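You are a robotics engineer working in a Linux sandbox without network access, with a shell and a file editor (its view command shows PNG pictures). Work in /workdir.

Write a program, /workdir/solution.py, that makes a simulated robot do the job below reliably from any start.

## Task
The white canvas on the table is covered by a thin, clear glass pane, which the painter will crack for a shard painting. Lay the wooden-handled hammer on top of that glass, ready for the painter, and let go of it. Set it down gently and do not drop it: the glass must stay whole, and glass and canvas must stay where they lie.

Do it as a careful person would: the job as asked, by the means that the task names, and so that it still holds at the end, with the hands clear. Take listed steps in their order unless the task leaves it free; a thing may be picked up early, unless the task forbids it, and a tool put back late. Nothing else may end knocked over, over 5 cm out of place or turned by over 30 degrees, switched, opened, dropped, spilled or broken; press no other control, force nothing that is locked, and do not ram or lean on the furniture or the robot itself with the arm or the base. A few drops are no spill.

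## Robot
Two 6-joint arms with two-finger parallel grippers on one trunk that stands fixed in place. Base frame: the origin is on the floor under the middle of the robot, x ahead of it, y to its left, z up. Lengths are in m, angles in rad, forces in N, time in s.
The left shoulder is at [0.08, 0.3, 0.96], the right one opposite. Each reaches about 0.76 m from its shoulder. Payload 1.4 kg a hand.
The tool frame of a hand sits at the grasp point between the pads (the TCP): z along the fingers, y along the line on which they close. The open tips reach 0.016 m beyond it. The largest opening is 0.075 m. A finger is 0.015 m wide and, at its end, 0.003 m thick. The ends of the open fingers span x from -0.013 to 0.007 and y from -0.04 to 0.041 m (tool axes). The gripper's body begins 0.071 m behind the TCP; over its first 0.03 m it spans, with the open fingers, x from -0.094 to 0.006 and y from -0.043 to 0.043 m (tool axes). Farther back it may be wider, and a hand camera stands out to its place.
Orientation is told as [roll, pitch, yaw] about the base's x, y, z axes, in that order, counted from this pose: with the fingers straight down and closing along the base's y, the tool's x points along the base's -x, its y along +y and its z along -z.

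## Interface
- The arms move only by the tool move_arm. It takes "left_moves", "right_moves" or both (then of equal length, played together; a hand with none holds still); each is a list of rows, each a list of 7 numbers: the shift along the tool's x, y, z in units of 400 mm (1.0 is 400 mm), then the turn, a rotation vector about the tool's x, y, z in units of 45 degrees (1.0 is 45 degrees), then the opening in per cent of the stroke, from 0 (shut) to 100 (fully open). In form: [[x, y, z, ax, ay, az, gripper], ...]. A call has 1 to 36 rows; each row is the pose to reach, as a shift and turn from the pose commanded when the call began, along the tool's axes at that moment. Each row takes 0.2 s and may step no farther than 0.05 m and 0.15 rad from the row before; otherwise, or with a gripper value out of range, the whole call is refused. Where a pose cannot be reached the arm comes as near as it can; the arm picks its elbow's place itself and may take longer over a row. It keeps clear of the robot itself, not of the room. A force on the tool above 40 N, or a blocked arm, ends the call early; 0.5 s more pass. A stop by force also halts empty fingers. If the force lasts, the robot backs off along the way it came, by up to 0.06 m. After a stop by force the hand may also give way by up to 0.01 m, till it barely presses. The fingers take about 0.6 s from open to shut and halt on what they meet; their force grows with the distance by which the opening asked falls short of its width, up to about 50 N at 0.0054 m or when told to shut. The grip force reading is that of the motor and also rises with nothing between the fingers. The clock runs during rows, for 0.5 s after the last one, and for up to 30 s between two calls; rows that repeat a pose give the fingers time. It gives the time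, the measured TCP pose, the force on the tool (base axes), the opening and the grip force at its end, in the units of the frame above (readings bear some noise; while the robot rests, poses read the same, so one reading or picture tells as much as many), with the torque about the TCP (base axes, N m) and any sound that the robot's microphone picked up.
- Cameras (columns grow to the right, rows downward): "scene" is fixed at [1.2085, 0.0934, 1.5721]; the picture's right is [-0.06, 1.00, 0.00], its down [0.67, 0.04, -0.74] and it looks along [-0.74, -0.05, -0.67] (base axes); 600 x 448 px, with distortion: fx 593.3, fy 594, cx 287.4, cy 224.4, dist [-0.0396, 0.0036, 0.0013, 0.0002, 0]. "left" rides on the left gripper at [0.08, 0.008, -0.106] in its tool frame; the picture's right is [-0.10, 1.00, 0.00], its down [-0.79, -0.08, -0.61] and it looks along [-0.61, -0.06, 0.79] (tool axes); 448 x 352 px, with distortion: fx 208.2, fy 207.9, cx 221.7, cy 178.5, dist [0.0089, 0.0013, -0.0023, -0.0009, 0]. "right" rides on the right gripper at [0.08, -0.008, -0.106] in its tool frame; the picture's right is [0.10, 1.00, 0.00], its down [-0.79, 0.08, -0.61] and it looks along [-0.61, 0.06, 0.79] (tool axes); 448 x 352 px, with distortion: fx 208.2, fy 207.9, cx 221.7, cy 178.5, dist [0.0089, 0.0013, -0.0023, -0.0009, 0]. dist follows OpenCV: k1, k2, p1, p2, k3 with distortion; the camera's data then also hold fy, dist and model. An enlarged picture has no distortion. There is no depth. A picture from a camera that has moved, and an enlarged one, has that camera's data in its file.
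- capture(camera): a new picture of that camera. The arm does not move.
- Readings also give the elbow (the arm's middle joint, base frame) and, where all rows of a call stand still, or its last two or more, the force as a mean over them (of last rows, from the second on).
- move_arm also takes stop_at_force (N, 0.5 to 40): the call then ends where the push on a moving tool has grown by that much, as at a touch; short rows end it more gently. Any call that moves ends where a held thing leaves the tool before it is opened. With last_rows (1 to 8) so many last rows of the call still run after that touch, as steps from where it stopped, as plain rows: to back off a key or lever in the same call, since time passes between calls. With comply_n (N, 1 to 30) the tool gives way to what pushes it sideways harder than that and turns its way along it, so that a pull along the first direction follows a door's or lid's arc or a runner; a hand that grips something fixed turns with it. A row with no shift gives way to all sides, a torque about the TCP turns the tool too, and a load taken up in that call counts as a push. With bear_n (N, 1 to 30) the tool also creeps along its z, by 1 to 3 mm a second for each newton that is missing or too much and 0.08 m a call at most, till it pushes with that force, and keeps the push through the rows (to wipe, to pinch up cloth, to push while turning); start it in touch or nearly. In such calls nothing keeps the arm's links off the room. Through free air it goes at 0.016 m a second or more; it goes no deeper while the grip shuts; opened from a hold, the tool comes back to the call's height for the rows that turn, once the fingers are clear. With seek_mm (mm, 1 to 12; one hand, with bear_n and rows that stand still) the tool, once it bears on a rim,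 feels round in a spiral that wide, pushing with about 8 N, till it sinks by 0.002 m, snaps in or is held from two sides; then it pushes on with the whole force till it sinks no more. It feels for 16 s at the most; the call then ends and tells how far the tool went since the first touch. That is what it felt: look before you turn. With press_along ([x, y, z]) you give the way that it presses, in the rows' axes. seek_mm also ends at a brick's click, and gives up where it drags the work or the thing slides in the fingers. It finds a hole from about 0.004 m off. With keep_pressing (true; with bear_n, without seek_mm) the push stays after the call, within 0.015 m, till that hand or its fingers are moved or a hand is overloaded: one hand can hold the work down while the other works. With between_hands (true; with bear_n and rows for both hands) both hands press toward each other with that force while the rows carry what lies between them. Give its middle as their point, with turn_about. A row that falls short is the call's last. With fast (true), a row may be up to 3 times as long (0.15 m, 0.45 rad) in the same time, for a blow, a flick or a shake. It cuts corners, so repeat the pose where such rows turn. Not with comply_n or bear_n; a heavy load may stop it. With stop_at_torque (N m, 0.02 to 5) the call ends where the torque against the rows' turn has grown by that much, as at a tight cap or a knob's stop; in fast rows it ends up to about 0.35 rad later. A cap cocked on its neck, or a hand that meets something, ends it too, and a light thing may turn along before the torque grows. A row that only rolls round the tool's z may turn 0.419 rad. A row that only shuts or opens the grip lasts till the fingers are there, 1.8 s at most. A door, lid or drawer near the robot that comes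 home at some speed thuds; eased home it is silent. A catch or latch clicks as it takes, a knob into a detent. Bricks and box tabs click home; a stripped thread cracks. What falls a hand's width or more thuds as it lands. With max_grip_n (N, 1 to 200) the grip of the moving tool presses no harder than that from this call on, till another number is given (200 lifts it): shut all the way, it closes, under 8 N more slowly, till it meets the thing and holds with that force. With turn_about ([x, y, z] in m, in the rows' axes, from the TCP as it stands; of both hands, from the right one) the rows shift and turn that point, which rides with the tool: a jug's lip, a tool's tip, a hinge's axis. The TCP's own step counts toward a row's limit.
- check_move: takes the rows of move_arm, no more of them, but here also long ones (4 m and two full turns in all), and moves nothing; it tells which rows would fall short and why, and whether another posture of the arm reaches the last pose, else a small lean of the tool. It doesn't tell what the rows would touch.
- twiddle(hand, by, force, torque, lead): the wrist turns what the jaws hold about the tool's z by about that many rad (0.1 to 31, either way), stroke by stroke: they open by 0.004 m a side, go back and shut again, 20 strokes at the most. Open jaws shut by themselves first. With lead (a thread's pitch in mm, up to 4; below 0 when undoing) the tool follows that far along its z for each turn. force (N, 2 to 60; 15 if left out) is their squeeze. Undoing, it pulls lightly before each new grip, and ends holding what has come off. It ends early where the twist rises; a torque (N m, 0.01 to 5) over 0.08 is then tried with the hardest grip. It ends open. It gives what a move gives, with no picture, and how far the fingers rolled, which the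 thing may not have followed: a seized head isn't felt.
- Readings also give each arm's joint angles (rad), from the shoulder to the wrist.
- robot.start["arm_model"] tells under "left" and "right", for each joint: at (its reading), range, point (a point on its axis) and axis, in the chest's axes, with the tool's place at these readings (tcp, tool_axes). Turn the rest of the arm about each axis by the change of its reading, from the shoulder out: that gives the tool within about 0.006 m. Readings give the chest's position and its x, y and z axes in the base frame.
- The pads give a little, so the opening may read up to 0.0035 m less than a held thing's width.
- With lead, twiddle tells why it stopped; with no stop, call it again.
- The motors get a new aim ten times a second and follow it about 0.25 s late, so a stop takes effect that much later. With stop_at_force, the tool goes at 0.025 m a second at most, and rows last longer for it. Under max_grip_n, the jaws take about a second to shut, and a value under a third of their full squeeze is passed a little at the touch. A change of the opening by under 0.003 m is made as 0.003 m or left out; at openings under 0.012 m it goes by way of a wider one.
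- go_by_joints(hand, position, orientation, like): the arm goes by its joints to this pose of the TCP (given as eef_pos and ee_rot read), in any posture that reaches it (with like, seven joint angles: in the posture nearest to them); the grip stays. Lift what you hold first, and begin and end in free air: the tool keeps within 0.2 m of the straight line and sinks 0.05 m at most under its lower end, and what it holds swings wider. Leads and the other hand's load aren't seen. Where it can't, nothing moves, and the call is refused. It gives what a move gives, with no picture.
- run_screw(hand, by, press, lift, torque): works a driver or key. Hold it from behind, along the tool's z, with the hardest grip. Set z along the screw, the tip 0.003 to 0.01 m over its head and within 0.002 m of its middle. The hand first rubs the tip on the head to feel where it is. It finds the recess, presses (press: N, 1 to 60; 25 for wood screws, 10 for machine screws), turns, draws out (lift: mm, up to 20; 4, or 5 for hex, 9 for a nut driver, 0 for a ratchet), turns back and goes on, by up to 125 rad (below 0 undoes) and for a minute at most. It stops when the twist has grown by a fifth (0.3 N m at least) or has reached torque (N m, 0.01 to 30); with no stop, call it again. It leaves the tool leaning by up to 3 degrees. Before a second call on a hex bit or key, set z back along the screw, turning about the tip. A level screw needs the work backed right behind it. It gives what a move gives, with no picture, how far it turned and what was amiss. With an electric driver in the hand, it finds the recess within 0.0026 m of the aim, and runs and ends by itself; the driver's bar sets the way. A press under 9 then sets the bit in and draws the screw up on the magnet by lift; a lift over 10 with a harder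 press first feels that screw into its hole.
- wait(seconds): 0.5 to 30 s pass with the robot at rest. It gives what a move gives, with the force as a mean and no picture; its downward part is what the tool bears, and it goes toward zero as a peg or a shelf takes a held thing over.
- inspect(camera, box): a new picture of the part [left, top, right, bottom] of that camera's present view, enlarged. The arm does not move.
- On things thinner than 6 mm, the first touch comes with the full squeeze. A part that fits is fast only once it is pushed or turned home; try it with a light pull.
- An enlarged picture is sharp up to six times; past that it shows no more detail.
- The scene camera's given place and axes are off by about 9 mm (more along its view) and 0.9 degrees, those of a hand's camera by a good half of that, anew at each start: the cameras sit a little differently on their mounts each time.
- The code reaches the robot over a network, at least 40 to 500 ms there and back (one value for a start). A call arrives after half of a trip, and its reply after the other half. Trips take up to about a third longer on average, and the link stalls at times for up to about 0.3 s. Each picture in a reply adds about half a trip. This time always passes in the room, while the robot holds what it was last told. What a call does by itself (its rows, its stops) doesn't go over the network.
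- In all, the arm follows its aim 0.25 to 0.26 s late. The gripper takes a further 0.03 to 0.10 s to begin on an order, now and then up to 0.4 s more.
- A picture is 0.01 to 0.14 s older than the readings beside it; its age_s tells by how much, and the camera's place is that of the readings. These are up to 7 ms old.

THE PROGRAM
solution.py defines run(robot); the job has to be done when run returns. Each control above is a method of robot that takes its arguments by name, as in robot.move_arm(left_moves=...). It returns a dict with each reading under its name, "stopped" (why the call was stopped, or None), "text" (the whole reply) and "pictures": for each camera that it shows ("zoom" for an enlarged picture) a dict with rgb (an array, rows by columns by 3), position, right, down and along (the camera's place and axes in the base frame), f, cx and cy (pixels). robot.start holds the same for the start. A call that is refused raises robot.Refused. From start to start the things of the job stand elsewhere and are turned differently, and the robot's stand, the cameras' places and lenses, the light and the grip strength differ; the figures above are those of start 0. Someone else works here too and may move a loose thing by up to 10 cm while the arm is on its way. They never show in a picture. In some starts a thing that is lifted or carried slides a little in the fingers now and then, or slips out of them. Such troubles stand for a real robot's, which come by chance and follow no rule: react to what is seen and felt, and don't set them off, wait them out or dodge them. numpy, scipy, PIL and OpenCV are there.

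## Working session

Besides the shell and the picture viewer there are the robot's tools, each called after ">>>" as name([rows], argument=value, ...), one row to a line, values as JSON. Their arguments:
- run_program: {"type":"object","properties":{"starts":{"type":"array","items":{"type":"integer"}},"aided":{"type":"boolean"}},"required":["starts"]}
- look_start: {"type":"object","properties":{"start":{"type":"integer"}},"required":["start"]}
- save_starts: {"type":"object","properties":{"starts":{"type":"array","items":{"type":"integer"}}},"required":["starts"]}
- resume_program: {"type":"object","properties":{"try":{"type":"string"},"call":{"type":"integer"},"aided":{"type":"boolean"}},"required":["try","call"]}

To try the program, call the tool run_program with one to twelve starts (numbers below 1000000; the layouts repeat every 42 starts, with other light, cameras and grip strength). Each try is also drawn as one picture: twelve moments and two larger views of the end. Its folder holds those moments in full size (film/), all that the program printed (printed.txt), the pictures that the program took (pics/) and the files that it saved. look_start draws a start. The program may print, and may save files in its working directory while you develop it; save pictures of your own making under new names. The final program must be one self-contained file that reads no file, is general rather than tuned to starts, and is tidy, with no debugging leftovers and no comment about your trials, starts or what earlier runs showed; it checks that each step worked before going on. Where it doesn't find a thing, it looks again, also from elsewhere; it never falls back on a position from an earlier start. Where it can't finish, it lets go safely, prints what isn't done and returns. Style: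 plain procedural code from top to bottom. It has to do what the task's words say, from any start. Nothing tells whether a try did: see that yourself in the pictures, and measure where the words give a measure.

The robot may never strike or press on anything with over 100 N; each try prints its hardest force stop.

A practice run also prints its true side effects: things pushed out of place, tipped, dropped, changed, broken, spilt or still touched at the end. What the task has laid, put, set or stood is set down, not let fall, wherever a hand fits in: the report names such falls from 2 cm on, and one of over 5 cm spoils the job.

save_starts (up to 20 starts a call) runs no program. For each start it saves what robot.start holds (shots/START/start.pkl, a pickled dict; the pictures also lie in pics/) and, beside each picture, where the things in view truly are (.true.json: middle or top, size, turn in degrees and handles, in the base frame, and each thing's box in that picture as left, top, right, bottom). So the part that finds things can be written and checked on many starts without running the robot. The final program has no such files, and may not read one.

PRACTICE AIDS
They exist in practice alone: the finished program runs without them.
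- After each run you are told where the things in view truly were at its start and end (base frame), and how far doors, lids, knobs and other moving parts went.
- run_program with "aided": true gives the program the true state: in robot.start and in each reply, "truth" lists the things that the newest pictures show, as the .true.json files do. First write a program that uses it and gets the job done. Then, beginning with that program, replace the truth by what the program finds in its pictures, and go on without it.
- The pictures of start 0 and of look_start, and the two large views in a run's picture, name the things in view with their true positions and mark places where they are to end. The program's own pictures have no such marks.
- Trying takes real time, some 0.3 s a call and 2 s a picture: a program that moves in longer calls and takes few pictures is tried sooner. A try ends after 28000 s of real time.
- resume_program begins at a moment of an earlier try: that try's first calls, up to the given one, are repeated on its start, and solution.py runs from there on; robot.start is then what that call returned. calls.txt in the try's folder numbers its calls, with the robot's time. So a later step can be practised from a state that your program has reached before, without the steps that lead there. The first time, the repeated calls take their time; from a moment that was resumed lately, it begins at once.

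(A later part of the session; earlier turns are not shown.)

```bash
cd /workdir && cat dev/src/c_fit.py dev/src/d_arm.py
```

```text
def hammer_parts():
    """The corners of the hammer's convex pieces, each with the cue that marks it."""
    around = np.radians(np.arange(15, 360, 30))
    oval = np.c_[np.cos(around), np.sin(around)]
    oval = np.sign(oval) * np.abs(oval) ** .75
    handle = [np.c_[np.full(len(oval), x), oval * (width, height)]
              for x, width, height in HANDLE_CUTS]
    head = [np.array([(x, y, z) for x in (inner, outer) for z in (-height, height)])
            for y, inner, outer, height in HEAD_CUTS]
    return [(np.vstack(pair), cue) for cue, cuts in enumerate((handle, head))
            for pair in zip(cuts, cuts[1:])]


def outline(picture, pose):
    """Points on the hammer's outline, with their outward normals in the picture and cues."""
    pieces = []
    for corners, cue in hammer_parts():
        placed = corners @ pose[1].T + pose[0]
        if ((placed - picture['position']) @ picture['along']).min() > .01:
            pixels = project(picture, placed).astype(np.float32)
            order = cv2.convexHull(pixels, returnPoints=False)[:, 0]
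            pieces.append((corners[order], pixels[order], cue))
    samples = []
    for corners, pixels, cue in pieces:
        for i in range(len(corners)):
            run = pixels[i] - pixels[i - 1]
            length = np.linalg.norm(run) + 1e-6
            normal = np.array([run[1], -run[0]]) / length
            count = int(min(length, 2.2 * np.sqrt(length)) * (1 if cue or length > 20 else .5))
            for share in (np.arange(count) + .5) / max(count, 1):
                point = corners[i - 1] + share * (corners[i] - corners[i - 1])
                beside = project(picture, pose[1] @ point + pose[0]) + 1.5 * normal
                if all(cv2.pointPolygonTest(other, beside.tolist(), False) < 0
                       for _, other, _ in pieces):
                    samples.append(np.r_[point, normal, cue])
    return np.reshape(samples, (-1, 6))


def sample(image, pixels):
    pixels = pixels.astype(np.float32)
    return cv2.remap(image, pixels[..., 0], pixels[..., 1], cv2.INTER_LINEAR)


def fit_hammer(picture, guess, spread, blurs, pivot, hidden=None):
    """The hammer's pose near a guess, and the share of its outline that shows there.

    spread is how far the guess may be off: shifts, and turns about the pivot, in base axes.
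    The outline is matched to the picture's edges, which are blurred less and less.
    """
    cues = colour_cues(balanced(picture))[:2]
    seen = np.ones(cues.shape[1:], np.float32) if hidden is None else np.float32(~hidden)
    random = np.random.default_rng(0)

    def moved(changes):
        turns = Rotation.from_rotvec(changes[..., 3:] * spread[3:]).as_matrix()
        return pivot + changes[..., :3] * spread[:3] + turns @ (guess[0] - pivot), turns @ guess[1]

    def pixels_of(changes, edge):
        positions, rotations = moved(changes)
        return project(picture, edge[:, :3] @ rotations.swapaxes(1, 2) + positions[:, None])

    def contrast(changes, edge, images, blur):
        pixels, across = pixels_of(changes, edge), 1.2 * blur * edge[:, 3:5]
        inner, outer = sample(images, pixels - across), sample(images, pixels + across)
        step = np.where(edge[:, 5] == 0, (inner - outer)[..., 0], (inner - outer)[..., 1])
        return np.where(inner[..., 2] * outer[..., 2] > .99, np.tanh(step / .6), .2)

    def refine(mean):
        scatter = .3 * np.eye(6)
        for blur, images in zip(blurs, pyramid):
            edge = outline(picture, moved(mean))
            if len(edge):
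                edge = edge[sample(seen, pixels_of(mean[None], edge))[0] > .99]
            if len(edge) < 30:
                return -np.inf, 0., mean
            slopes = pixels_of(mean + 1e-3 * np.eye(6), edge) - pixels_of(mean[None], edge)
            slopes = (slopes * edge[:, 3:5]).sum(-1) / 1e-3
            scatter += np.linalg.inv(slopes @ slopes.T / len(edge) / blur ** 2 + np.eye(6))
            for _ in range(7):
                changes = random.multivariate_normal(mean, scatter, 500)
                score = contrast(changes, edge, images, blur).mean(1) - .004 * (changes ** 2).sum(1)
                elite = changes[np.argsort(score)[-35:]]
                scatter = .3 * scatter + .7 * (elite - mean).T @ (elite - mean) / len(elite)
                mean = elite.mean(0)
        shown = (contrast(mean[None], edge, images, blur)[0] > .25).sum() / max(len(edge), 100)
        return shown + score.max(), shown, mean

    pyramid = [np.dstack([cv2.GaussianBlur(cue * seen, (0, 0), blur)
                          / (cv2.GaussianBlur(seen, (0, 0), blur) + 1e-3) for cue in cues] + [seen])
               for blur in blurs]
    fits = [refine(np.zeros(6)), refine(np.zeros(6))]
    while len(fits) < 8 and max(fit[1] for fit in fits) < .9:
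        fits.append(refine(random.normal(size=6)))
    _, shown, best = max(fits, key=lambda fit: fit[0])
    return moved(best), shown


def gripper_mask(picture, hand_pose, width):
    """The pixels of a hand camera's picture that the gripper itself covers."""
    mask = np.zeros(picture['rgb'].shape[:2], np.uint8)
    inner = width / 2
    shapes = [[(x, side * y, z) for x in (-.02, .007) for y, z in
               ((inner, .016), (inner + .004, .016), (inner, -.067), (inner + .028, -.067))]
              for side in (-1, 1)]
    shapes.append([(x, y, z) for x in (-.09, .008) for y in (-.065, .065) for z in (-.055, -.12)])
    for corners in shapes:
        pixels = project(picture, np.array(corners) @ hand_pose[1].T + hand_pose[0])
        cv2.fillConvexPoly(mask, cv2.convexHull(pixels.astype(np.int32)), 1)
    return cv2.dilate(mask, np.ones((15, 15))) > 0


# ---------------------------------------------------------------- moving an arm

# A posture is (swing about the base, wrist's radius, TCP's height, tilt, lean, roll).
BASE = {'left': np.array([.06, .3, .96]), 'right': np.array([.06, -.3, .96])}
SHOULDER, UPPER_ARM, FOREARM, WRIST_LINK = .02, .264, .2522, .074
ELBOW_ZERO, WRIST_LIMIT, LEAN_LIMIT, ROLL_LIMIT = .2375, 1.53, 1.5, 2.05
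WRIST = np.array([-.0435, 0., -.1666])  # in the tool's axes
DOWN = np.diag([-1., 1., -1.])
STROKE = .075
HAND_RADII = np.array([0] * 4 + [.008] * 12 + [.04, .02])
TRAVEL_HEIGHT = GLASS_TOP + .07
PARK_SWING = 1.25
MOST_LAG = np.array([.06, .025, .06, .2, .12, .12])


def posture_of(side, pose):
    """The posture that puts the hand at a pose; works on arrays of poses too."""
    position, rotation = pose
    wrist = position + rotation @ WRIST - BASE[side]
    swing = np.arctan2(wrist[..., 1], wrist[..., 0])
    c, s = np.cos(swing)[..., None], np.sin(swing)[..., None]
    ahead = c * rotation[..., 0, :] + s * rotation[..., 1, :]
    across = c * rotation[..., 1, :] - s * rotation[..., 0, :]
    tilt = np.arctan2(ahead[..., 2], -rotation[..., 2, 2])
    back = -np.cos(tilt)[..., None] * ahead - np.sin(tilt)[..., None] * rotation[..., 2, :]
    return np.stack([swing, np.hypot(wrist[..., 0], wrist[..., 1]), position[..., 2], tilt,
                     np.arcsin(across[..., 2]), np.arctan2(-back[..., 1], back[..., 0])], -1)


def pose_of(side, posture):
    swing, radius, height, tilt, lean, roll = posture
    rotation = turn('ZY', [swing, -tilt]) @ DOWN @ turn('XZ', [-lean, roll])
    position = BASE[side] + radius * np.array([np.cos(swing), np.sin(swing), 0]) - rotation @ WRIST
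    return np.r_[position[:2], height], rotation


def arm_limits(posture):
    """How much farther out the wrist could go (m), and how much farther down it could bend."""
    _, radius, height, tilt, lean, roll = np.moveaxis(posture, -1, 0)
    rise = (-WRIST[2] * np.cos(tilt) * np.cos(lean)
            - WRIST[0] * (np.sin(tilt) * np.cos(roll) - np.cos(tilt) * np.sin(lean) * np.sin(roll)))
    out = radius - SHOULDER - WRIST_LINK * np.sin(tilt)
    up = height + rise + WRIST_LINK * np.cos(tilt) - BASE['left'][2]
    bend = np.arccos(np.clip((out ** 2 + up ** 2 - UPPER_ARM ** 2 - FOREARM ** 2)
                             / (2 * UPPER_ARM * FOREARM), -1, 1))
    slope = np.arctan2(up, out) + np.arctan2(FOREARM * np.sin(bend),
                                             UPPER_ARM + FOREARM * np.cos(bend))
    wrist_bend = np.pi / 2 - tilt + slope - bend - ELBOW_ZERO
    return np.sqrt((UPPER_ARM + FOREARM - .0015) ** 2 - up ** 2) - out, WRIST_LIMIT - wrist_bend


def within_reach(posture):
    """The nearest posture that the joints allow."""
    posture = np.array(posture, float)
    posture[4:] = np.clip(posture[4:], (-LEAN_LIMIT, -ROLL_LIMIT), (LEAN_LIMIT, ROLL_LIMIT))
    for _ in range(4):
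        posture[1] += min(arm_limits(posture)[0], 0)
        posture[3] -= min(arm_limits(posture)[1], 0)
    return posture


def undersides(side, pose, opening):
    """The low points of a hand: fingertip corners, gripper body, wrist and, last, the camera."""
    half, body = opening / 2 + .002, max(opening / 2 + .026, .043)
    points = np.array([(x, y, .016) for x in (.007, -.013) for y in (-half, half)]
                      + [(x, y, z) for x in (.006, -.044, -.094) for y in (-body, body)
                         for z in (-.067, -.1)]
                      + [WRIST, (.08, .008 * np.sign(BASE[side][1]), -.106)])
    return pose[0][..., None, :] + points @ pose[1].swapaxes(-1, -2) - np.outer(HAND_RADII, UP)


def new_arm(robot, side):
    """What is kept of an arm: its command, where it is meant to be, and the gap between."""
    arm = {'robot': robot, 'side': side, 'reply': robot.start, 'opening': STROKE, 'lag': np.zeros(6)}
    start_afresh(arm)
    return arm


def hand_pose(arm):
    reply, side = arm['reply'], arm['side']
    return np.array(reply[side + '_eef_pos']), turn('xyz', reply[side + '_ee_rot']) @ DOWN


def start_afresh(arm):
    """Go on from where the hand is, keeping only the lead that holds it up."""
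    arm['command'] = arm['goal'] = posture_of(arm['side'], hand_pose(arm))
    arm['lag'], arm['push'] = np.maximum(arm['lag'], 0) * (0, 0, 1, 1, 0, 0), 0.


def follow(arm, postures, speed=1., rest=0):
    """Move smoothly through the postures. Returns whether the move ran to its end."""
    side = arm['side']
    corners = np.array([arm['command']] + [posture + arm['lag'] for posture in postures])
    path = np.vstack([np.linspace(a, b, 6) for a, b in zip(corners, corners[1:])])
    path = np.array([within_reach(posture) for posture in path])
    poses = [pose_of(side, posture) for posture in path]
    steps = [max(np.linalg.norm(b[0] - a[0]) / .03,
                 Rotation.from_matrix(a[1].T @ b[1]).magnitude() / .09) + 1e-9
             for a, b in zip(poses, poses[1:])]
    along = np.r_[0, np.cumsum(steps)]
    share = np.linspace(0, 1, 1 + int(np.ceil(along[-1] / speed)))[1:]
    share = np.r_[share * share * (3 - 2 * share), np.ones(rest)]
    path = np.array([np.interp(share * along[-1], along, values) for values in path.T]).T
    for first in range(0, len(path), 20):
        origin, axes = pose_of(side, arm['command'])
        rows = []
        for posture in path[first:first + 20]:
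            position, rotation = pose_of(side, posture)
            twist = Rotation.from_matrix(axes.T @ rotation).as_rotvec()
            rows.append([*(axes.T @ (position - origin) / .4), *(twist / (np.pi / 4)),
                         100 * arm['opening'] / STROKE])
        try:
            arm['reply'] = arm['robot'].move_arm(**{side + '_moves': rows})
        except arm['robot'].Refused:
            say('!! refused')  #DEV
            start_afresh(arm)
            return False
        arm['command'] = posture
        trace(arm, postures[-1])  #DEV
        if arm['reply']['stopped'] or 'out of reach' in arm['reply']['text']:
            start_afresh(arm)
            return False
    arm['goal'] = np.array(postures[-1])
    return True


def learn_lag(arm, gain=1., lowering=True):
    """Add what the soft joints fell short by to the lead that the command keeps."""
    error = within_reach(arm['goal']) - posture_of(arm['side'], hand_pose(arm))
    if not lowering:
        error[2] = max(error[2], 0)
    arm['lag'] = np.clip(arm['lag'] + gain * error, -MOST_LAG, MOST_LAG)
    return max(np.abs(error * (.6, 1, 1, .15, .15, .1)))


def settle(arm, tolerance=.003, lowering=True):
    """Correct the command until the hand reads what it should."""
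    for _ in range(4):
        if learn_lag(arm, .9, lowering) < tolerance:
            break
        if not follow(arm, [arm['goal']], .4):
            return False
    return True


def set_opening(arm, opening):
    """Open or shut the fingers, and tell the width at which they came to rest."""
    arm['opening'] = opening
    follow(arm, [arm['goal']], rest=4)
    return arm['reply'][arm['side'] + '_width']


def travel(arm, target):
    """Take the empty hand to a posture: up first, across well above everything, then down."""
    way = np.linspace(arm['goal'], target, 8)
    for posture in way:
        lowest = undersides(arm['side'], pose_of(arm['side'], posture), STROKE)[:, 2].min()
        posture[2] += max(TRAVEL_HEIGHT - lowest, 0)
    arm['lag'] = arm['lag'] * (0, 0, 1, .5, 0, 0)
    if way[0, 2] - arm['goal'][2] > .01:
        follow(arm, way[:1], .6)
        settle(arm, .012)
    arrived = follow(arm, way[1:]) and settle(arm, .012)
    if arrived and way[-1, 2] - target[2] > .002:
        arrived = follow(arm, [target], .5)
    return arrived and settle(arm, .005)


def park(arm, swing=PARK_SWING):
    """Fold the arm away to its own side, out of the scene camera's way.

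    The last step names the pose outright, so that errors in the kept command don't add up.
    """
    target = np.array([swing * np.sign(BASE[arm['side']][1]), .25, 1., .25, 0, 0])
    if np.abs(target - arm['goal']).max() < .02:
        return
    if not any(travel(arm, target) for _ in range(4)):
        return
    position, rotation = pose_of(arm['side'], target)
    try:
        arm['reply'] = arm['robot'].go_by_joints(
            hand=arm['side'], position=list(position),
            orientation=list(Rotation.from_matrix(rotation @ DOWN).as_euler('xyz')))
        arm.update(command=target, goal=target, lag=np.zeros(6))
    except arm['robot'].Refused:
        pass


def feel_down(arm, expected, patience, slack=.035):
    """Sink in small steps until the hand stays put though its command goes on down.

    Returns the height at which it met something, or None once it is the slack below the expected
    height.  Higher up it is more patient: friction in the joints can hold it for a few steps.
    """
    step, heights = .004, []
    while len(heights) < 40 and follow(arm, [arm['goal'] - (0, 0, step, 0, 0, 0)]):
        heights.append(hand_pose(arm)[0][2])
        steps = patience + int(np.clip((heights[-1] - expected - .004) / step, 0, 3))
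        if len(heights) > steps and np.ptp(heights[-1 - steps:]) < .2 * step * steps:
            arm['push'] = step * steps
            gap = np.array([0, 0, heights[-1] - arm['goal'][2], 0, 0, 0])
            arm['goal'], arm['lag'] = arm['goal'] + gap, arm['lag'] - gap
            return heights[-1]
        if heights[-1] < expected - slack:
            break
        if len(heights) > 1 and heights[-2] - heights[-1] > .5 * step:
            learn_lag(arm, np.array([.5, .5, 0, .3, .3, .3]))
    return None


def ease(arm, share=1.):
    """Take back a share of the push with which the hand met something."""
    arm['lag'] = arm['lag'] + (0, 0, share * arm['push'], 0, 0, 0)
    arm['push'] *= 1 - share
```

```bash
cd /workdir && cat dev/src/e_plan.py
```

```text
# ---------------------------------------------------------------- planning

HEAD_CORNERS = np.array([(.157, HEAD_HALF), (.141, HEAD_HALF), (.155, -HEAD_HALF),
                         (.146, -HEAD_HALF), (.161, 0)])
HANDLE_POINTS = np.array([(BUTT, .015), (BUTT, -.015)] + [(x, 0) for x in (-.11, -.06, -.01, .04, .09)])
HAMMER_OUTLINE = np.vstack([HEAD_CORNERS, HANDLE_POINTS])
FRICTION_RADIUS = .11  # how widely the hammer's weight is spread about its point of balance
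CARRY_RISE = .05
SWEEP_GAP = .016
LONGEST_ARM = SHOULDER + UPPER_ARM + FOREARM + WRIST_LINK


def make_grip(side, kind, point, bearing, tilt, roll=0., opening=STROKE, cost=0., pull=None):
    """A hand's pose in the hammer's axes, with its fingertips just above the table.

    bearing is the way the fingers point, seen from above; the angles are in degrees.
    A grip that pinches has its TCP at the point.  One that only pushes has its lowest fingertip
    there, and a pull: the direction in which the hand moves, and that in which the hammer follows.
    """
    rotation = turn('ZY', np.radians([bearing, -tilt])) @ DOWN @ turn('z', np.radians(roll))
    shape = undersides(side, (np.zeros(3), rotation), opening)
    tip = shape[shape[:2, 2].argmin()]
    position = np.r_[point, .002 - HALF_THICK - tip[2]]
    if pull is not None:
        position += (-tip[0], -tip[1], .009 * (kind == 'hook'))
    camera = shape[-1] + position
    over_hammer = abs(camera[1]) < .04 and abs(camera[0]) < .185
    room = camera[2] - (HALF_THICK if over_hammer else -HALF_THICK)
    cost += np.inf if room < .004 else .8 * np.exp(-(room - .004) / .008)
    return {'side': side, 'kind': kind, 'pose': (position, rotation), 'opening': opening,
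            'cost': cost, 'point': np.array(point), 'pull': pull}


def carrying_grips(side):
    """Level grips on the handle near the point of balance."""
    return [make_grip(side, 'carry', (x, 0), bearing, tilt, cost=cost)
            for x, cost in ((.07, .15), (BALANCE, 0), (.1, .05), (.115, .2))
            for bearing in (0, 180) for tilt in (0, 12, 24, 32, 38, 43, 47, 50)]


def dragging_grips(side):
    """Level grips that only draw the hammer along: on the handle, or on an end of the head."""
    grips = [make_grip(side, 'drag', (x, 0), bearing, tilt, cost=2 * (.05 - x))
             for x in (-.14, -.1, -.06, -.02, .02, .05)
             for bearing in (0, 180) for tilt in (0, 15, 28, 38, 45, 50)]
    for tilt in (25, 38, 45, 50):
        for askew in range(-30, 31, 10):
            twisted = (askew / 16) ** 2
            grips += [make_grip(side, 'drag', (x, 0), 180 + askew, tilt, 0, .056, .2 + twisted)
                      for x in (.1, .112) if tilt > 40]
            grips += [make_grip(side, 'drag', (HEAD, end * y), askew - 90 * end, tilt, 0, .05,
                                cost + twisted)
                      for end in (-1, 1) for y, cost in ((.042, .2), (.052, .6))]
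    return grips


def hooking_grips(side):
    """A fingertip hooked over the head. Rolling lifts the camera, so the hand can tilt farther."""
    return [make_grip(side, 'hook', (HEAD - depth, end * .028), 180 + askew, tilt, end * roll,
                      STROKE if roll else .056, cost + (askew / 55) ** 2 + (tilt - 45) / 40, (0, 0))
            for tilt, roll in ((50, 0), (50, 15), (55, 25), (55, 45), (60, 35), (60, 50), (64, 32))
            for askew in range(-40, 41, 10) for end in (-1, 1)
            for depth, cost in ((.035, .6), (.028, 1.1))]


def sweeping_grips(side):
    """The hand on its side, with the straight edge of its lower finger at a corner of the head.

    It pushes sideways and somewhat backward, and friction takes the head along.
    """
    grips = []
    for bearing in range(0, 360, 6):
        for way in (-1, 1):
            axes = turn('z', np.radians(bearing))[:2, :2] * (1, way)
            corner = HEAD_CORNERS[(HEAD_CORNERS @ axes[:, 1]).argmin()]
            beyond, beside = ((HANDLE_POINTS - corner) @ axes).T
            pull = bearing + way * np.array([118, 106])
            grips += [make_grip(side, 'sweep', corner + overlap * axes[:, 0], bearing, tilt,
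                                way * roll, opening, cost + (tilt - 50) / 60, pull)
                      for overlap, cost in ((.028, 1.), (.021, 1.3), (.014, 2.2))
                      for tilt, roll, opening in ((50, 45, STROKE), (56, 45, STROKE), (62, 50, STROKE),
                                                  (69, 70, .05), (75, 78, .06))
                      if np.maximum(beyond - overlap - .02, beside - .03).min() > 0]
    return grips


def usable(family):
    return [grip for side in BASE for grip in family(side) if grip['cost'] < np.inf]


def lying(places, surface):
    """The hammer's pose, or poses, when it lies flat at these places."""
    places = np.asarray(places, float)
    position = np.concatenate([places[..., :2], 0 * places[..., :1] + surface + HALF_THICK], -1)
    return position, Rotation.from_rotvec(places[..., 2:] * UP).as_matrix()


def place_of(pose):
    return np.r_[pose[0][:2], np.arctan2(pose[1][1, 0], pose[1][0, 0])]


def compose(outer, inner):
    return outer[0] + outer[1] @ inner[0], outer[1] @ inner[1]


def tipped(pose, angle):
    """A pose in the axes of a lying hammer, after the hammer has tipped up on its head."""
    rotation, pivot = turn('y', angle), np.array([HEAD, 0, -HALF_THICK])
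    return compose((pivot - rotation @ pivot, rotation), pose)


def nearness(margin, scale, weight):
    """A cost that grows as a margin shrinks, and is infinite once it is used up."""
    return np.where(margin < 0, np.inf, weight * np.exp(-np.abs(margin) / scale))


def strain(grip, hammers, glass, tip=0.):
    """How near this grip on a hammer at these poses comes to the arm's limits or the canvas."""
    hands = compose(hammers, tipped(grip['pose'], tip))
    postures = posture_of(grip['side'], hands)
    swing, radius, _, _, lean, roll = np.abs(postures.T)
    raised = postures + (0, 0, CARRY_RISE * (grip['kind'] == 'carry'), 0, 0, 0)
    costs = (nearness(arm_limits(postures)[0], .008, .8) + nearness(radius - .27, .04, .4)
             + nearness(arm_limits(raised)[1] - .08, .1, .4) + nearness(1.3 - swing, .15, .3)
             + nearness(1.1 - lean, .2, .3) + nearness(1.85 - roll, .2, .3))
    free = costs < np.inf
    shape = undersides(grip['side'], (hands[0][free], hands[1][free]), grip['opening'])
    above = shape[..., 2] - GLASS_TOP + .02 * (HAND_RADII == 0) * (hammers[0][free, 2:] > GLASS_TOP)
    gap = np.maximum(outside(glass, CANVAS_HALF, shape) - HAND_RADII, 2 * above).min(-1)
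    costs[free] += nearness(gap, .012, 2.7) + nearness(gap, .004, 4.)
    return costs


def canvas_room(places, glass):
    """How far a hammer at these places stays from the canvas."""
    return outside(glass, CANVAS_HALF, to_base(places, HAMMER_OUTLINE)).min(-1)


def edge_room(places, table):
    """How much room a hammer at these places has to the table's edge; its butt may stick out."""
    edges = np.roll(table, -1, 0) - table
    inward = np.c_[-edges[:, 1], edges[:, 0]] / np.linalg.norm(edges, axis=1)[:, None]
    inside = (to_base(places, HAMMER_OUTLINE) @ inward.T - (table * inward).sum(1)).min(-1)
    return (inside - np.interp(HAMMER_OUTLINE[:, 0], (BUTT, 0), (-.07, .025))).min(-1)


def glass_margins(places, glass):
    """How far the hammer's head, and how far all of it, lies inside the glass's edge."""
    return [-outside(glass, GLASS_HALF, to_base(places, points)).max(-1)
            for points in (HEAD_CORNERS, HAMMER_OUTLINE)]


def end_cost(places, glass):
    """How poor these places are for the hammer to end at."""
    head, whole = glass_margins(places, glass)
    off_centre = np.linalg.norm(places[..., :2] - glass[:2], axis=-1)
    return ((np.maximum(.035 - head, 0) / .011) ** 2 + np.maximum(.035 - whole, 0) / .017
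            + (off_centre / .085) ** 2)


def grid(*axes):
    return np.stack(np.meshgrid(*axes, indexing='ij'), -1).reshape(-1, len(axes))


def carrying_moves(glass, table):
    """For each carrying grip: where best to take the hammer, and what the rest of the job costs."""
    headings = np.radians(np.arange(0, 360, 10))
    on_glass = grid(np.arange(-.09, .091, .01), np.arange(-.09, .091, .01), headings)
    on_glass[:, :2] += glass[:2]
    on_glass = on_glass[end_cost(on_glass, glass) < 18]
    on_table = grid(np.arange(.3, .9, .025), np.arange(-.6, .7, .025), headings[::2])
    room = np.minimum(canvas_room(on_table, glass), edge_room(on_table, table)) - .035
    on_table, cramped = on_table[room > 0], nearness(room[room > 0], .02, .5)
    ends, glass_poses = end_cost(on_glass, glass), lying(on_glass, GLASS_TOP)
    moves = []
    for grip in usable(carrying_grips):
        tips = (0., .08, .15) if grip['pose'][1][0, 2] < -.65 else (0.,)
        costs = np.array([strain(grip, glass_poses, glass, tip) + ends + 6 * tip for tip in tips])
        tip, best = np.unravel_index(costs.argmin(), costs.shape)
        moves.append({'grip': grip, 'to': on_glass[best], 'surface': GLASS_TOP, 'tip': tips[tip],
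                      'cost': 1 + grip['cost'] + costs.min()})
    if len(on_table):
        table_poses = lying(on_table, TABLE)
        strains = np.array([strain(move['grip'], table_poses, glass) for move in moves])
        for _ in range(2):
            onward = (strains + [[move['cost']] for move in moves]).min(0) + cramped
            for move, there in zip(moves, strains):
                total = 1 + move['grip']['cost'] + there + onward
                if total.min() < move['cost']:
                    move.update(to=on_table[total.argmin()], surface=TABLE, tip=0., cost=total.min())
    return [move for move in moves if move['cost'] < np.inf]


def drawn(place, point, lengths, directions, turns):
    """The hammer's places once a point of it has been moved, and it has turned about that point."""
    held = to_base(place, point)[0] + lengths[:, None] * np.c_[np.cos(directions), np.sin(directions)]
    places = np.c_[held, place[2] + turns]
    places[:, :2] = to_base(places, -point)[:, 0]
    return places


def pushed(place, grip, lengths):
    """The hammer's places once it has been pushed that far at one point, trailing behind it."""
    x, y = grip['point'] - (BALANCE, 0)
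    direction = np.radians(grip['pull'][1])
    lever, angle = np.hypot(x, y), wrap(np.arctan2(y, x) - direction)
    decay = np.exp(-lengths * lever / (FRICTION_RADIUS ** 2 + lever ** 2))
    turns = 2 * np.arctan(np.tan(angle / 2) * decay) - angle
    return drawn(place, grip['point'], lengths, np.full(len(lengths), place[2] + direction), turns)


def pulls_of(grip, place, glass, table):
    """The free ways to draw the hammer with a grip: where it is aimed, where it ends, the cost."""
    if grip['pull'] is None:
        pulls = grid([.05, .09, .13, .17], np.arange(16) * np.pi / 8, [-.6, -.3, 0, .3, .6])
    else:
        pulls = grid([.03, .045, .06, .08, .1, .13], [place[2] + np.radians(grip['pull'][0])], [0])
    from_canvas = min(canvas_room(place, glass) - .005, .025)
    from_edge = min(edge_room(place, table) - .005, .025)
    free = np.ones(len(pulls), bool)
    for share in (.3, .65, 1.):
        lengths, directions, turns = (pulls * (share, 1, share)).T
        aims = drawn(place, grip['point'], lengths, directions, turns)
        ends = aims if grip['pull'] is None else pushed(place, grip, lengths)
        costs, room = strain(grip, lying(aims, TABLE), glass), edge_room(ends, table)
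        free &= ((costs < np.inf) & (canvas_room(ends, glass) > from_canvas)
                 & (room > min(from_edge, -.03)))
    costs += 2 * lengths + .6 * np.abs(turns) + 80 * np.maximum(from_edge - room, 0)
    return aims[free], ends[free], costs[free]


def remoteness(places, glass):
    """How hard the hammer's head and its nearest part are to reach, as a distance."""
    points, distances = to_base(places, np.vstack([[HEAD, 0], HAMMER_OUTLINE])), []
    for base in BASE.values():
        distance = np.linalg.norm(points - base[:2], axis=-1)
        hands = points + (base[:2] - points) * .1 / distance[..., None]
        distances.append(distance + .4 * np.clip(.07 - outside(glass, CANVAS_HALF, hands), 0, .14))
    distances = np.min(distances, 0)
    return .3 * distances[..., 0] + .7 * distances.min(-1)


def ranked(grips, hammer, glass):
    """Of grips paired with their costs, those that can be made on this hammer, cheapest first."""
    starts = []
    for cost, grip in grips:
        position, rotation = compose(hammer, grip['pose'])
        if np.linalg.norm(position + rotation @ WRIST - BASE[grip['side']]) < LONGEST_ARM:
            starts.append((cost + strain(grip, (hammer[0][None], hammer[1][None]), glass)[0], grip))
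    return sorted((start for start in starts if start[0] < 12), key=lambda start: start[0])


def drawing_move(place, grips, followers, budget, glass, table):
    """The first of a chain of moves that draws the hammer to where a follower can take it.

    grips and followers come paired with their costs.  The most promising chain is extended, as
    often as the budget allows; if none gets there, the one that gains the most is taken.
    """
    least = min(cost for cost, _ in followers)
    chains, visited, best = [(0., 0., place, None)], set(), {'cost': np.inf}
    while chains and budget and chains[-1][0] < best['cost']:
        _, spent, start, first = chains.pop()
        starts, budget = ranked(grips, lying(start, TABLE), glass), budget - 1
        options = [(spent + 1 + cost + effort, end, first or {'grip': grip, 'to': aim, 'end': end})  #DEV
                   for cost, grip in starts[:20] + starts[20::1 + len(starts) // 60]  #DEV
                   for aim, end, effort in zip(*pulls_of(grip, start, glass, table))]  #DEV
        if not options:
            continue
        costs, ends, firsts = map(np.array, zip(*sorted(options, key=lambda option: option[0])))
        poses, left = lying(ends, TABLE), remoteness(ends, glass)
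        gained = remoteness(place, glass) - left
        totals = costs + np.min([np.where(gained > .005, 80 - 400 * np.minimum(gained, .05), np.inf)]
                                + [cost + strain(grip, poses, glass) for cost, grip in followers], 0)
        if totals.min() < best['cost']:
            best = dict(firsts[totals.argmin()], surface=TABLE, tip=0., cost=totals.min())
        hopes = costs + least + 3 + 400 * np.maximum(left - .655, 0)
        for chain in zip(hopes, costs, ends, firsts):
            cell = tuple(np.round(chain[2] / (.012, .012, .1)))
            if cell not in visited:
                visited.add(cell)
                chains.append(chain)
        chains.sort(key=lambda chain: -chain[0])
    say('search', budget, len(chains), best['cost'])  #DEV
    return best


def plan(hammer, glass, table, failed):
    """The best next move of the hammer, or None; grips like those that failed cost more."""
    def doubt(grip):
        return .4 * sum((other['side'], other['kind']) == (grip['side'], grip['kind'])
                        and np.abs(other['pose'][1] - grip['pose'][1]).max() < .15 for other in failed)

    def priced(grips):
        return [(grip['cost'] + doubt(grip), grip) for grip in grips]

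    carries = carrying_moves(glass, table)
    if not carries:
        return None
    followers = [(move['cost'] + doubt(move['grip']), move['grip']) for move in carries]
    moves = [dict(move, cost=cost + strain(grip, (hammer[0][None], hammer[1][None]), glass)[0])
             for move, (cost, grip) in zip(carries, followers)]
    least = min(move['cost'] for move in carries)
    if hammer[0][2] < GLASS_TOP and min(move['cost'] for move in moves) > least + 1.2:
        place, pinches = place_of(hammer), priced(usable(dragging_grips))
        moves.append(drawing_move(place, pinches, followers, 3, glass, table))
        if moves[-1]['cost'] > least + 4:
            followers += [(least + 1.8 + cost, grip) for cost, grip in pinches]
        pushers = priced(usable(hooking_grips) + usable(sweeping_grips))
        budget = 1 if moves[-1]['cost'] < 12 else 60
        moves.append(drawing_move(place, pushers, followers, budget, glass, table))
    best = min(moves, key=lambda move: move['cost'])
    return best if best['cost'] < np.inf else None
```

```bash
cd /workdir && cat dev/src/f_job.py dev/src/g_dev.py dev/build.py
```

```text
# ---------------------------------------------------------------- finding things

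LOOKS = [('scene', PARK_SWING), ('scene', 1.6), ('left', -.5), ('right', .5),
         ('left', .1), ('right', -.1)]  # camera, swing of the arms
MOST_MOVES, MOST_SETBACKS = 26, 4


def corrected(picture, change):
    """The picture with its camera shifted and turned a little."""
    rotation = Rotation.from_rotvec(change[3:]).as_matrix()
    return dict(picture, position=picture['position'] + change[:3],
                **{axis: rotation @ picture[axis] for axis in ('right', 'down', 'along')})


def calibrated(picture, sightings):
    """The scene picture with its camera moved to agree with what the hands have seen.

    A sighting is a point in the base frame and the scene camera's pixel for it.
    """
    change, spread = np.zeros(6), np.array([.007, .007, .007, .014, .014, .014])
    if sightings:
        points, pixels = map(np.array, zip(*sightings))
        for _ in range(2):
            now = project(corrected(picture, change * spread), points)
            slopes = np.array([project(corrected(picture, (change + nudge) * spread), points) - now
                               for nudge in np.eye(6) * .01]).reshape(6, -1) / .01
            change = np.linalg.solve(slopes @ slopes.T + 3. ** 2 * len(points) * np.eye(6),
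                                     slopes @ ((pixels - now).ravel() + slopes.T @ change))
    return corrected(picture, change * spread)


def hammer_guess(picture, glass):
    """The pose, on the glass or on the table, at which a picture most likely shows the hammer."""
    place = spot_hammer(picture)
    higher, eye = place.copy(), picture['position']
    higher[:2] += (eye[:2] - place[:2]) * (GLASS_TOP - TABLE) / (eye[2] - TABLE)
    on_glass = outside(glass, CANVAS_HALF, to_base(higher, [BALANCE, 0]))[0] < 0
    return lying(higher, GLASS_TOP) if on_glass else lying(place, TABLE)


def hammer_in_scene(picture, guess):
    """The pose of the lying hammer near a guess in a scene picture, or None."""
    spread = np.array([.006, .006, 1e-4, 1e-3, 1e-3, .04])
    pose, shown = fit_hammer(picture, guess, spread, (2.5, 1.5, 1.), guess[0])
    note('scene', picture, pose, shown)  #DEV
    if 'hammer' in BLIND and pose[0][2] < GLASS_TOP: return None  #DEV
    return pose if shown > .45 else None


def take_picture(robot, camera='scene'):
    return snap(robot, camera)  #DEV
    return robot.capture(camera=camera)['pictures'][camera]


def hammer_from_hand(arm, picture, guess, doubt):
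    """The hammer's pose in a picture from a hand, or None; doubt is the guess's likely error."""
    hand = hand_pose(arm)
    hidden = gripper_mask(picture, hand, arm['reply'][arm['side'] + '_width'])
    spread = np.array([doubt, doubt, .6 * doubt, 2 * doubt, 2 * doubt, 2 * doubt])
    blurs = [blur for blur in (12, 8, 5, 3, 2, 1.2) if blur < 600 * doubt]
    pose, shown = fit_hammer(picture, guess, spread, blurs, hand[0], hidden)
    note('hand', picture, pose, shown, guess, hidden, hand, doubt)  #DEV
    return pose if shown > .45 + 5 * doubt else None


def along_hammer(pose, x):
    return pose[0] + x * pose[1][:, 0]


def survey(arm, hammer):
    """Look at the hammer from a hand held well above it; returns its pose as seen, or None."""
    base = BASE[arm['side']]
    head, middle = along_hammer(hammer, HEAD) - base, hammer[0] - base
    target = head if np.hypot(*head[:2]) < np.hypot(*middle[:2]) + .05 else (head + 2 * middle) / 3
    target = .75 * target + .25 * middle
    distance = np.hypot(*target[:2])
    for back, rise in ((.07, .105), (.11, .135)):
        tilt = np.interp(distance, (.4, .55, .75), (.35, .52, .8))
        posture = np.array([np.arctan2(target[1], target[0]), 0, hammer[0][2] + rise, tilt, 0, 0])
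        posture[1] = max(distance - back + WRIST[2] * np.sin(tilt) - WRIST[0] * np.cos(tilt), .27)
        posture[1] += min(arm_limits(posture)[0] - .012, 0)
        travel(arm, within_reach(posture))
        picture = take_picture(arm['robot'], arm['side'])
        seen = hammer_from_hand(arm, picture, (hammer[0] + .008 * UP, hammer[1]), .028)
        if seen is not None:
            return seen
    return None


def flattened(seen, like):
    """The pose seen from a hand, laid flat at the height of another."""
    place = place_of(seen)
    place[:2] = along_hammer(seen, BALANCE)[:2]
    place[:2] = to_base(place, [-BALANCE, 0])[0]
    return lying(place, like[0][2] - HALF_THICK)


def apart(first, second):
    """The most that the head or the butt differs between two poses of the hammer."""
    return max(np.linalg.norm(along_hammer(first, x) - along_hammer(second, x))
               for x in (HEAD, BUTT))


def picture_from(arms, camera, swing):
    """A picture from the scene camera with both arms parked, or from a hand held high."""
    for side, arm in arms.items():
        if side != camera:
            park(arm, swing if camera == 'scene' else PARK_SWING)
    if camera != 'scene':
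        travel(arms[camera], np.array([swing, .3, 1.15, .55, 0, 0]))
    return take_picture(arms['left']['robot'], camera)


def glass_and_table(picture):
    glass = find_glass(picture)
    say('glass', glass, DEBUG)  #DEV
    if 'glass' in BLIND and picture['position'][0] > 1: return {}  #DEV
    return {} if glass is None else {'glass': glass, 'table': find_table(picture, glass)}


def look_around(arms, sightings):
    """The glass, the table and the hammer, or None if one of them shows from nowhere."""
    view = {}
    for camera, swing in LOOKS:
        taken = picture_from(arms, camera, swing)
        picture = calibrated(taken, sightings) if camera == 'scene' else taken
        view = view or glass_and_table(picture)
        if not view:
            continue
        guess = hammer_guess(picture, view['glass'])
        if camera == 'scene':
            hammer = hammer_in_scene(picture, guess)
        else:
            hammer = hammer_from_hand(arms[camera], picture, guess, .02)
        if hammer is not None:
            return dict(view, hammer=flattened(hammer, guess),
                        scene=taken if camera == 'scene' else None)
    return None


def matched(arm, view, seen, sightings):
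    """The view, brought into agreement with the hammer's pose as a hand has seen it.

    Returns None if the hammer has been moved in between.
    """
    hammer = flattened(seen, view['hammer'])
    if view['scene'] is None:
        return dict(view, hammer=hammer)
    for _ in range(2):
        picture = calibrated(take_picture(arm['robot']), sightings)
        again = hammer_in_scene(picture, view['hammer'])
        if again is not None and apart(again, view['hammer']) < .012:
            sightings.append((along_hammer(hammer, BALANCE),
                              project(picture, along_hammer(again, BALANCE))))
            return dict(view, hammer=hammer, **glass_and_table(calibrated(view['scene'], sightings)))
        park(arm)
    return None


# ---------------------------------------------------------------- moving the hammer

def raised(posture, height):
    return posture + (0, 0, height, 0, 0, 0)


def sidestep(grip, distance):
    """A sweeping grip's pose, shifted toward the hammer; any other grip's pose as it is."""
    position, rotation = grip['pose']
    ahead = rotation[:, 2] * (1, 1, 0) / np.hypot(*rotation[:2, 2])
    sideways = np.cross(UP, ahead) * np.sign(np.cross(UP, ahead) @ rotation[:, 0])
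    return position + distance * sideways * (grip['kind'] == 'sweep'), rotation


def approach(arm, grip, seen, looks):
    """Bring the hand to just above a grip.  Returns the hammer's pose as seen from there, or None.

    The hand looks first; within so many looks it must find the hammer where it expected it.
    """
    side, arm['opening'] = arm['side'], grip['opening']
    for _ in range(looks):
        hover = compose(seen, sidestep(grip, .01))
        if not travel(arm, within_reach(posture_of(side, hover) + (0, -.018, .05, 0, 0, 0))):
            return None
        seen = hammer_from_hand(arm, take_picture(arm['robot'], side), seen, .012)
        if seen is None:
            return None
        if np.linalg.norm(compose(seen, sidestep(grip, .01))[0] - hover[0]) < .025:
            break
    else:
        return None
    target = posture_of(side, compose(seen, sidestep(grip, -SWEEP_GAP)))
    say('target', target, 'reach', arm_limits(target))  #DEV
    for height in (.035, .016):
        if not follow(arm, [raised(target, height)], .4):
            return None
        learn_lag(arm, .8)
    return seen


def land(arm, grip, seen):
    """Lower the fingertips onto what the hammer lies on. Returns whether they got there."""
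    expected = compose(seen, grip['pose'])[0][2]
    sweeping = grip['kind'] == 'sweep'
    touch = feel_down(arm, expected, 3, .008 if sweeping else .035)
    say('touch', touch, 'expected', expected - .002)  #DEV
    snap(arm['robot'], arm['side'], 'touch')  #DEV
    return (touch is not None or sweeping) and hand_pose(arm)[0][2] < expected + .015


def pinch(arm):
    """Shut the fingers. Returns whether the hammer is between them."""
    ease(arm, .7)
    width = set_opening(arm, 0)
    ease(arm)
    say('width', width)  #DEV
    return .006 < width < .036


def holding(arm):
    return arm['opening'] == 0 and arm['reply'][arm['side'] + '_width'] > .005


def sweep(arm, move, seen):
    """Push the hammer along in short steps, letting the soft arm catch up after each."""
    grip, shift = move['grip'], np.r_[move['shift'], 0]
    position, rotation = compose(seen, sidestep(grip, .01))
    position[2] = hand_pose(arm)[0][2] + .004
    ease(arm)
    if not (follow(arm, [raised(arm['goal'], .004)]) and settle(arm, .002, lowering=False)):
        return False
    for share in np.linspace(0, 1, 2 + int(np.linalg.norm(shift) / .012)):
        posture = posture_of(arm['side'], (position + share * shift, rotation))
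        if not (follow(arm, [posture], .3) and settle(arm, .004, lowering=False)):
            return False
        if share == 0:
            arm['lag'] = arm['lag'] + (0, 0, .01, .015, 0, 0)  # drawn back, the arm hangs lower
        if share in (0, 1): snap(arm['robot'], arm['side'], 'swept'); snap(arm['robot'], 'scene', 'swept')  #DEV
    return True


def way_between(grip, start, end):
    """Places for the hammer that keep the gripping hand on an arc about its arm's base."""
    base, (point, rotation) = BASE[grip['side']][:2], grip['pose']
    bearing = np.arctan2(-rotation[1, 0], -rotation[0, 0])
    polar = []
    for place in (start, end):
        x, y = to_base(place, point[:2])[0] - base
        polar.append([np.arctan2(y, x), np.hypot(x, y), wrap(place[2] + bearing - np.arctan2(y, x))])
    polar = np.array(polar)
    length = np.linalg.norm((polar[1] - polar[0]) * (polar[:, 1].max(), 1, .2))
    swing, radius, aslant = np.linspace(*polar, 2 + int(length / .05)).T
    outward = np.c_[np.cos(swing), np.sin(swing)]
    places = np.c_[base + radius[:, None] * outward, aslant + swing - bearing]
    places[:, :2] = to_base(places, -point[:2])[:, 0]
    too_near = np.maximum(.22 - to_base(places, [BUTT, 0])[:, 0, 0], 0)
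    places[1:-1, :2] += (too_near[:, None] * outward)[1:-1]
    return places


def postures_along(arm, grip, hammer, places, surface, tip=0.):
    """The hand's postures with the held hammer at these places, allowing for the arm's sag."""
    start = posture_of(arm['side'], compose(hammer, grip['pose']))
    postures = posture_of(arm['side'], compose(lying(places, surface), tipped(grip['pose'], tip)))
    postures[:, 2] += .07 * np.maximum(postures[:, 1] - start[1], 0)
    return postures + arm['goal'] - start


def carry(arm, move, hammer, glass):
    """Take the held hammer to the move's place and set it down. Returns whether it got there.

    If the arm is stopped on the way, the hammer is set down where it is.
    """
    grip = move['grip']
    places = way_between(grip, place_of(hammer), move['to'])
    if grip['kind'] == 'drag':
        height = TABLE + .008
    elif canvas_room(places, glass).min() < .05:
        height = TABLE + CARRY_RISE
    else:
        height = TABLE + .03
    way = postures_along(arm, grip, hammer, places, height)
    down = postures_along(arm, grip, hammer, places, move['surface'], move['tip'])[-1]
    clearance = height - move['surface']
    for index, posture in enumerate([*way, raised(down, clearance)]):
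        arrived = any(follow(arm, [posture], .5 if index else .35) for _ in range(2))
        if arrived and index in (0, len(way)):
            arrived = settle(arm, .005, lowering=index > 0)
        else:
            learn_lag(arm, .7, lowering=False)
        if grip['kind'] == 'carry' and CHECK: snap(arm['robot'], 'scene', 'way')  #DEV
        if not holding(arm):
            return False
        if not arrived:
            feel_down(arm, arm['goal'][2] - (height - GLASS_TOP), 4, .05)
            return False
    if clearance > .02:
        follow(arm, [raised(down, min(clearance - .015, .015))], .25)
    touch = feel_down(arm, down[2], 4)
    say('set down', touch, 'expected', down[2], 'lag', arm['lag'])  #DEV
    if grip['kind'] == 'carry':  #DEV
        snap(arm['robot'], arm['side'], 'down'); snap(arm['robot'], 'scene', 'down')  #DEV
    return touch is not None


def let_go(arm, opening):
    """Open the fingers where they are, and lift the hand clear."""
    if arm['opening'] < opening:
        ease(arm, .5)
        set_opening(arm, opening)
    ease(arm)
    follow(arm, [raised(arm['goal'], .045)], .35)
    settle(arm, .012)


def make_move(arm, move, seen, view, looks):
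    """Make one planned move of the hammer. Returns whether every step of it worked."""
    grip, hammer = move['grip'], view['hammer']
    seen = approach(arm, grip, seen, looks)
    if seen is None or not land(arm, grip, seen):
        return False
    if grip['kind'] == 'sweep':
        return sweep(arm, dict(move, shift=move['to'][:2] - hammer[0][:2]), seen)
    hammer = flattened(seen, hammer)
    if grip['kind'] == 'hook':
        places = way_between(grip, place_of(hammer), move['to'])
        return follow(arm, raised(postures_along(arm, grip, hammer, places, TABLE)[1:], -.002), .25)
    return pinch(arm) and carry(arm, move, hammer, view['glass'])


def laid_well(view, tries):
    """Whether the hammer lies on the glass, as far inside its edge as the arms can manage."""
    if view['hammer'][0][2] < GLASS_TOP:
        return False
    head, whole = glass_margins(place_of(view['hammer']), view['glass'])
    say('margins', head, whole)  #DEV
    return head > .004 and (whole > .004 or tries > 0)


def next_move(arms, view, sightings, failed):
    """Look at the hammer from close by, and plan. Returns the move, the view and what the hand saw.

    The move is None if there is none, and the view too if the hammer isn't where it was.
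    """
    move = plan(view['hammer'], view['glass'], view['table'], failed)
    head = along_hammer(view['hammer'], HEAD)
    side = move['grip']['side'] if move else min(BASE, key=lambda s: np.linalg.norm(head - BASE[s]))
    seen = survey(arms[side], view['hammer'])
    view = seen and matched(arms[side], view, seen, sightings)
    move = view and plan(view['hammer'], view['glass'], view['table'], failed)
    if view: say('PLAN', describe(move))  #DEV
    if move and move['grip']['side'] != side:
        park(arms[side])
        seen = survey(arms[move['grip']['side']], view['hammer'])
    return move, view, seen


def run(robot):
    arms = {side: new_arm(robot, side) for side in BASE}
    sightings, failed, placings, setbacks = [], [], 0, 0
    for attempt in range(MOST_MOVES + 1):
        view = look_around(arms, sightings)
        if view and laid_well(view, placings):
            trouble = None
            break
        trouble = 'the hammer did not get onto the glass' if view else 'glass or hammer not found'
        if attempt == MOST_MOVES or setbacks == MOST_SETBACKS:
            break
        move, view, seen = next_move(arms, view, sightings, failed) if view else (None, None, None)
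        if not (move and seen):
            setbacks += 1
            continue
        arm, setbacks = arms[move['grip']['side']], 0
        if not make_move(arm, move, seen, view, 2 if failed else 1):
            failed.append(move['grip'])
            say('FAILED')  #DEV
        elif move['surface'] == GLASS_TOP:
            placings += 1
        let_go(arm, move['grip']['opening'])
        arm['opening'] = STROKE
    for arm in arms.values():
        park(arm)
    print(f'Not done: {trouble}.' if trouble else 'The hammer lies on the glass.')


import pickle  #DEV
CHECK, BLIND = False, ()  #DEV
np.set_printoptions(precision=3, suppress=True, linewidth=200)  #DEV
LOG, TRUTH, FITS, CLOCK = open('log.txt', 'w'), {}, [], [0.]  #DEV
def say(*a):  #DEV
    print(f'{CLOCK[0]:6.1f}', *[round(float(x), 3) if isinstance(x, (float, np.floating)) else np.array(x) if isinstance(x, tuple) else x for x in a], file=LOG, flush=True)  #DEV
def trace(arm, goal):  #DEV
    r, h = arm['reply'], arm['side']; m = posture_of(h, hand_pose(arm)); CLOCK[0] = r['time_s']  #DEV
    odd = [l for l in r['text'].split('\n') if any(w in l.lower() for w in ('short', 'sound', 'heard', 'microphone'))]  #DEV
    say('   .', h[0], m, 'err', np.round((goal - m) * 1000).astype(int), 'lead', np.round((arm['command'] - m) * 1000).astype(int), 'F', np.round(r[h + '_ft_force']).astype(int), r[h + '_width'])  #DEV
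    if odd or r['stopped']: say('!!', r['stopped'], odd)  #DEV
def snap(robot, camera, tag=None):  #DEV
    r = robot.capture(camera=camera)  #DEV
    for t in r.get('truth') or []: TRUTH[t['name']] = t  #DEV
    if tag and 'tack hammer' in TRUTH: t = TRUTH['tack hammer']; say('truth', tag, t['centre'], t['yaw'] - 90, t['tilt'], t['foot_top_z'])  #DEV
    if tag and tag != 'way': FITS.append(dict(kind=tag, picture=r['pictures'][camera], pose=None, shown=0, truth=dict(TRUTH), t=CLOCK[0])); pickle.dump(FITS, open('fits.pkl', 'wb'))  #DEV
    return r['pictures'][camera]  #DEV
def note(kind, picture, pose, shown, guess=None, hidden=None, hand=None, doubt=None):  #DEV
    FITS.append(dict(kind=kind, picture=picture, pose=pose, shown=shown, guess=guess, hidden=hidden, hand=hand, doubt=doubt, truth=dict(TRUTH), t=CLOCK[0])); pickle.dump(FITS, open('fits.pkl', 'wb'))  #DEV
    out = [f'fit {kind} #{len(FITS) - 1}', shown, pose[0], round(np.degrees(place_of(pose)[2]))]  #DEV
    if guess is not None: out += ['vs guess', np.round(guess[1].T @ (pose[0] - guess[0] + (pose[1] - guess[1]) @ [BALANCE, 0, 0]) * 1000), np.degrees(Rotation.from_matrix(guess[1].T @ pose[1]).as_rotvec()).round(1)]  #DEV
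    if 'tack hammer' in TRUTH:  #DEV
        t = TRUTH['tack hammer']; true = np.array(t['centre']), turn('z', np.radians(t['yaw'] - 90))  #DEV
        out += ['vs truth', np.round(true[1].T @ (pose[0] - true[0] + (pose[1] - true[1]) @ [BALANCE, 0, 0]) * 1000), np.degrees(Rotation.from_matrix(true[1].T @ pose[1]).as_rotvec()).round(1), 'tilt', t['tilt'], t['foot_top_z']]  #DEV
    say(*out)  #DEV
def describe(m):  #DEV
    if m is None: return None  #DEV
    g = m['grip']; p, R = g['pose']; z = R[:, 2]  #DEV
    return f"{g['side'][0]}:{g['kind']}({p[0]:.3f},{p[1]:.3f} b{np.degrees(np.arctan2(z[1],z[0])):.0f} t{np.degrees(np.arccos(-z[2])):.0f} sl{np.degrees(np.arcsin(R[2,1])):.0f})->{'G' if m['surface']>.87 else 'T'}({m['to'][0]:.2f},{m['to'][1]:.2f},{np.degrees(wrap(m['to'][2])):.0f}){' tip%.2f'%m['tip'] if m['tip'] else ''} c{m['cost']:.1f}"  #DEV
import glob,sys,types
def source(dev=True,parts=None):
    s=''.join(open(f).read() for f in sorted(glob.glob('/workdir/dev/src/*.py')) if parts is None or f.split('/')[-1][0] in parts)
    if not dev: s=''.join(l for l in s.splitlines(True) if '#DEV' not in l)
    return s.rstrip('\n')+'\n'
def module(parts=None):
    m=types.ModuleType('sol'); open('/tmp/sol_dev.py','w').write(source(True,parts)); exec(compile(source(True,parts),'/tmp/sol_dev.py','exec'),m.__dict__); return m
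if __name__=='__main__':
    open('/workdir/solution.py','w').write(source('final' not in sys.argv))
```

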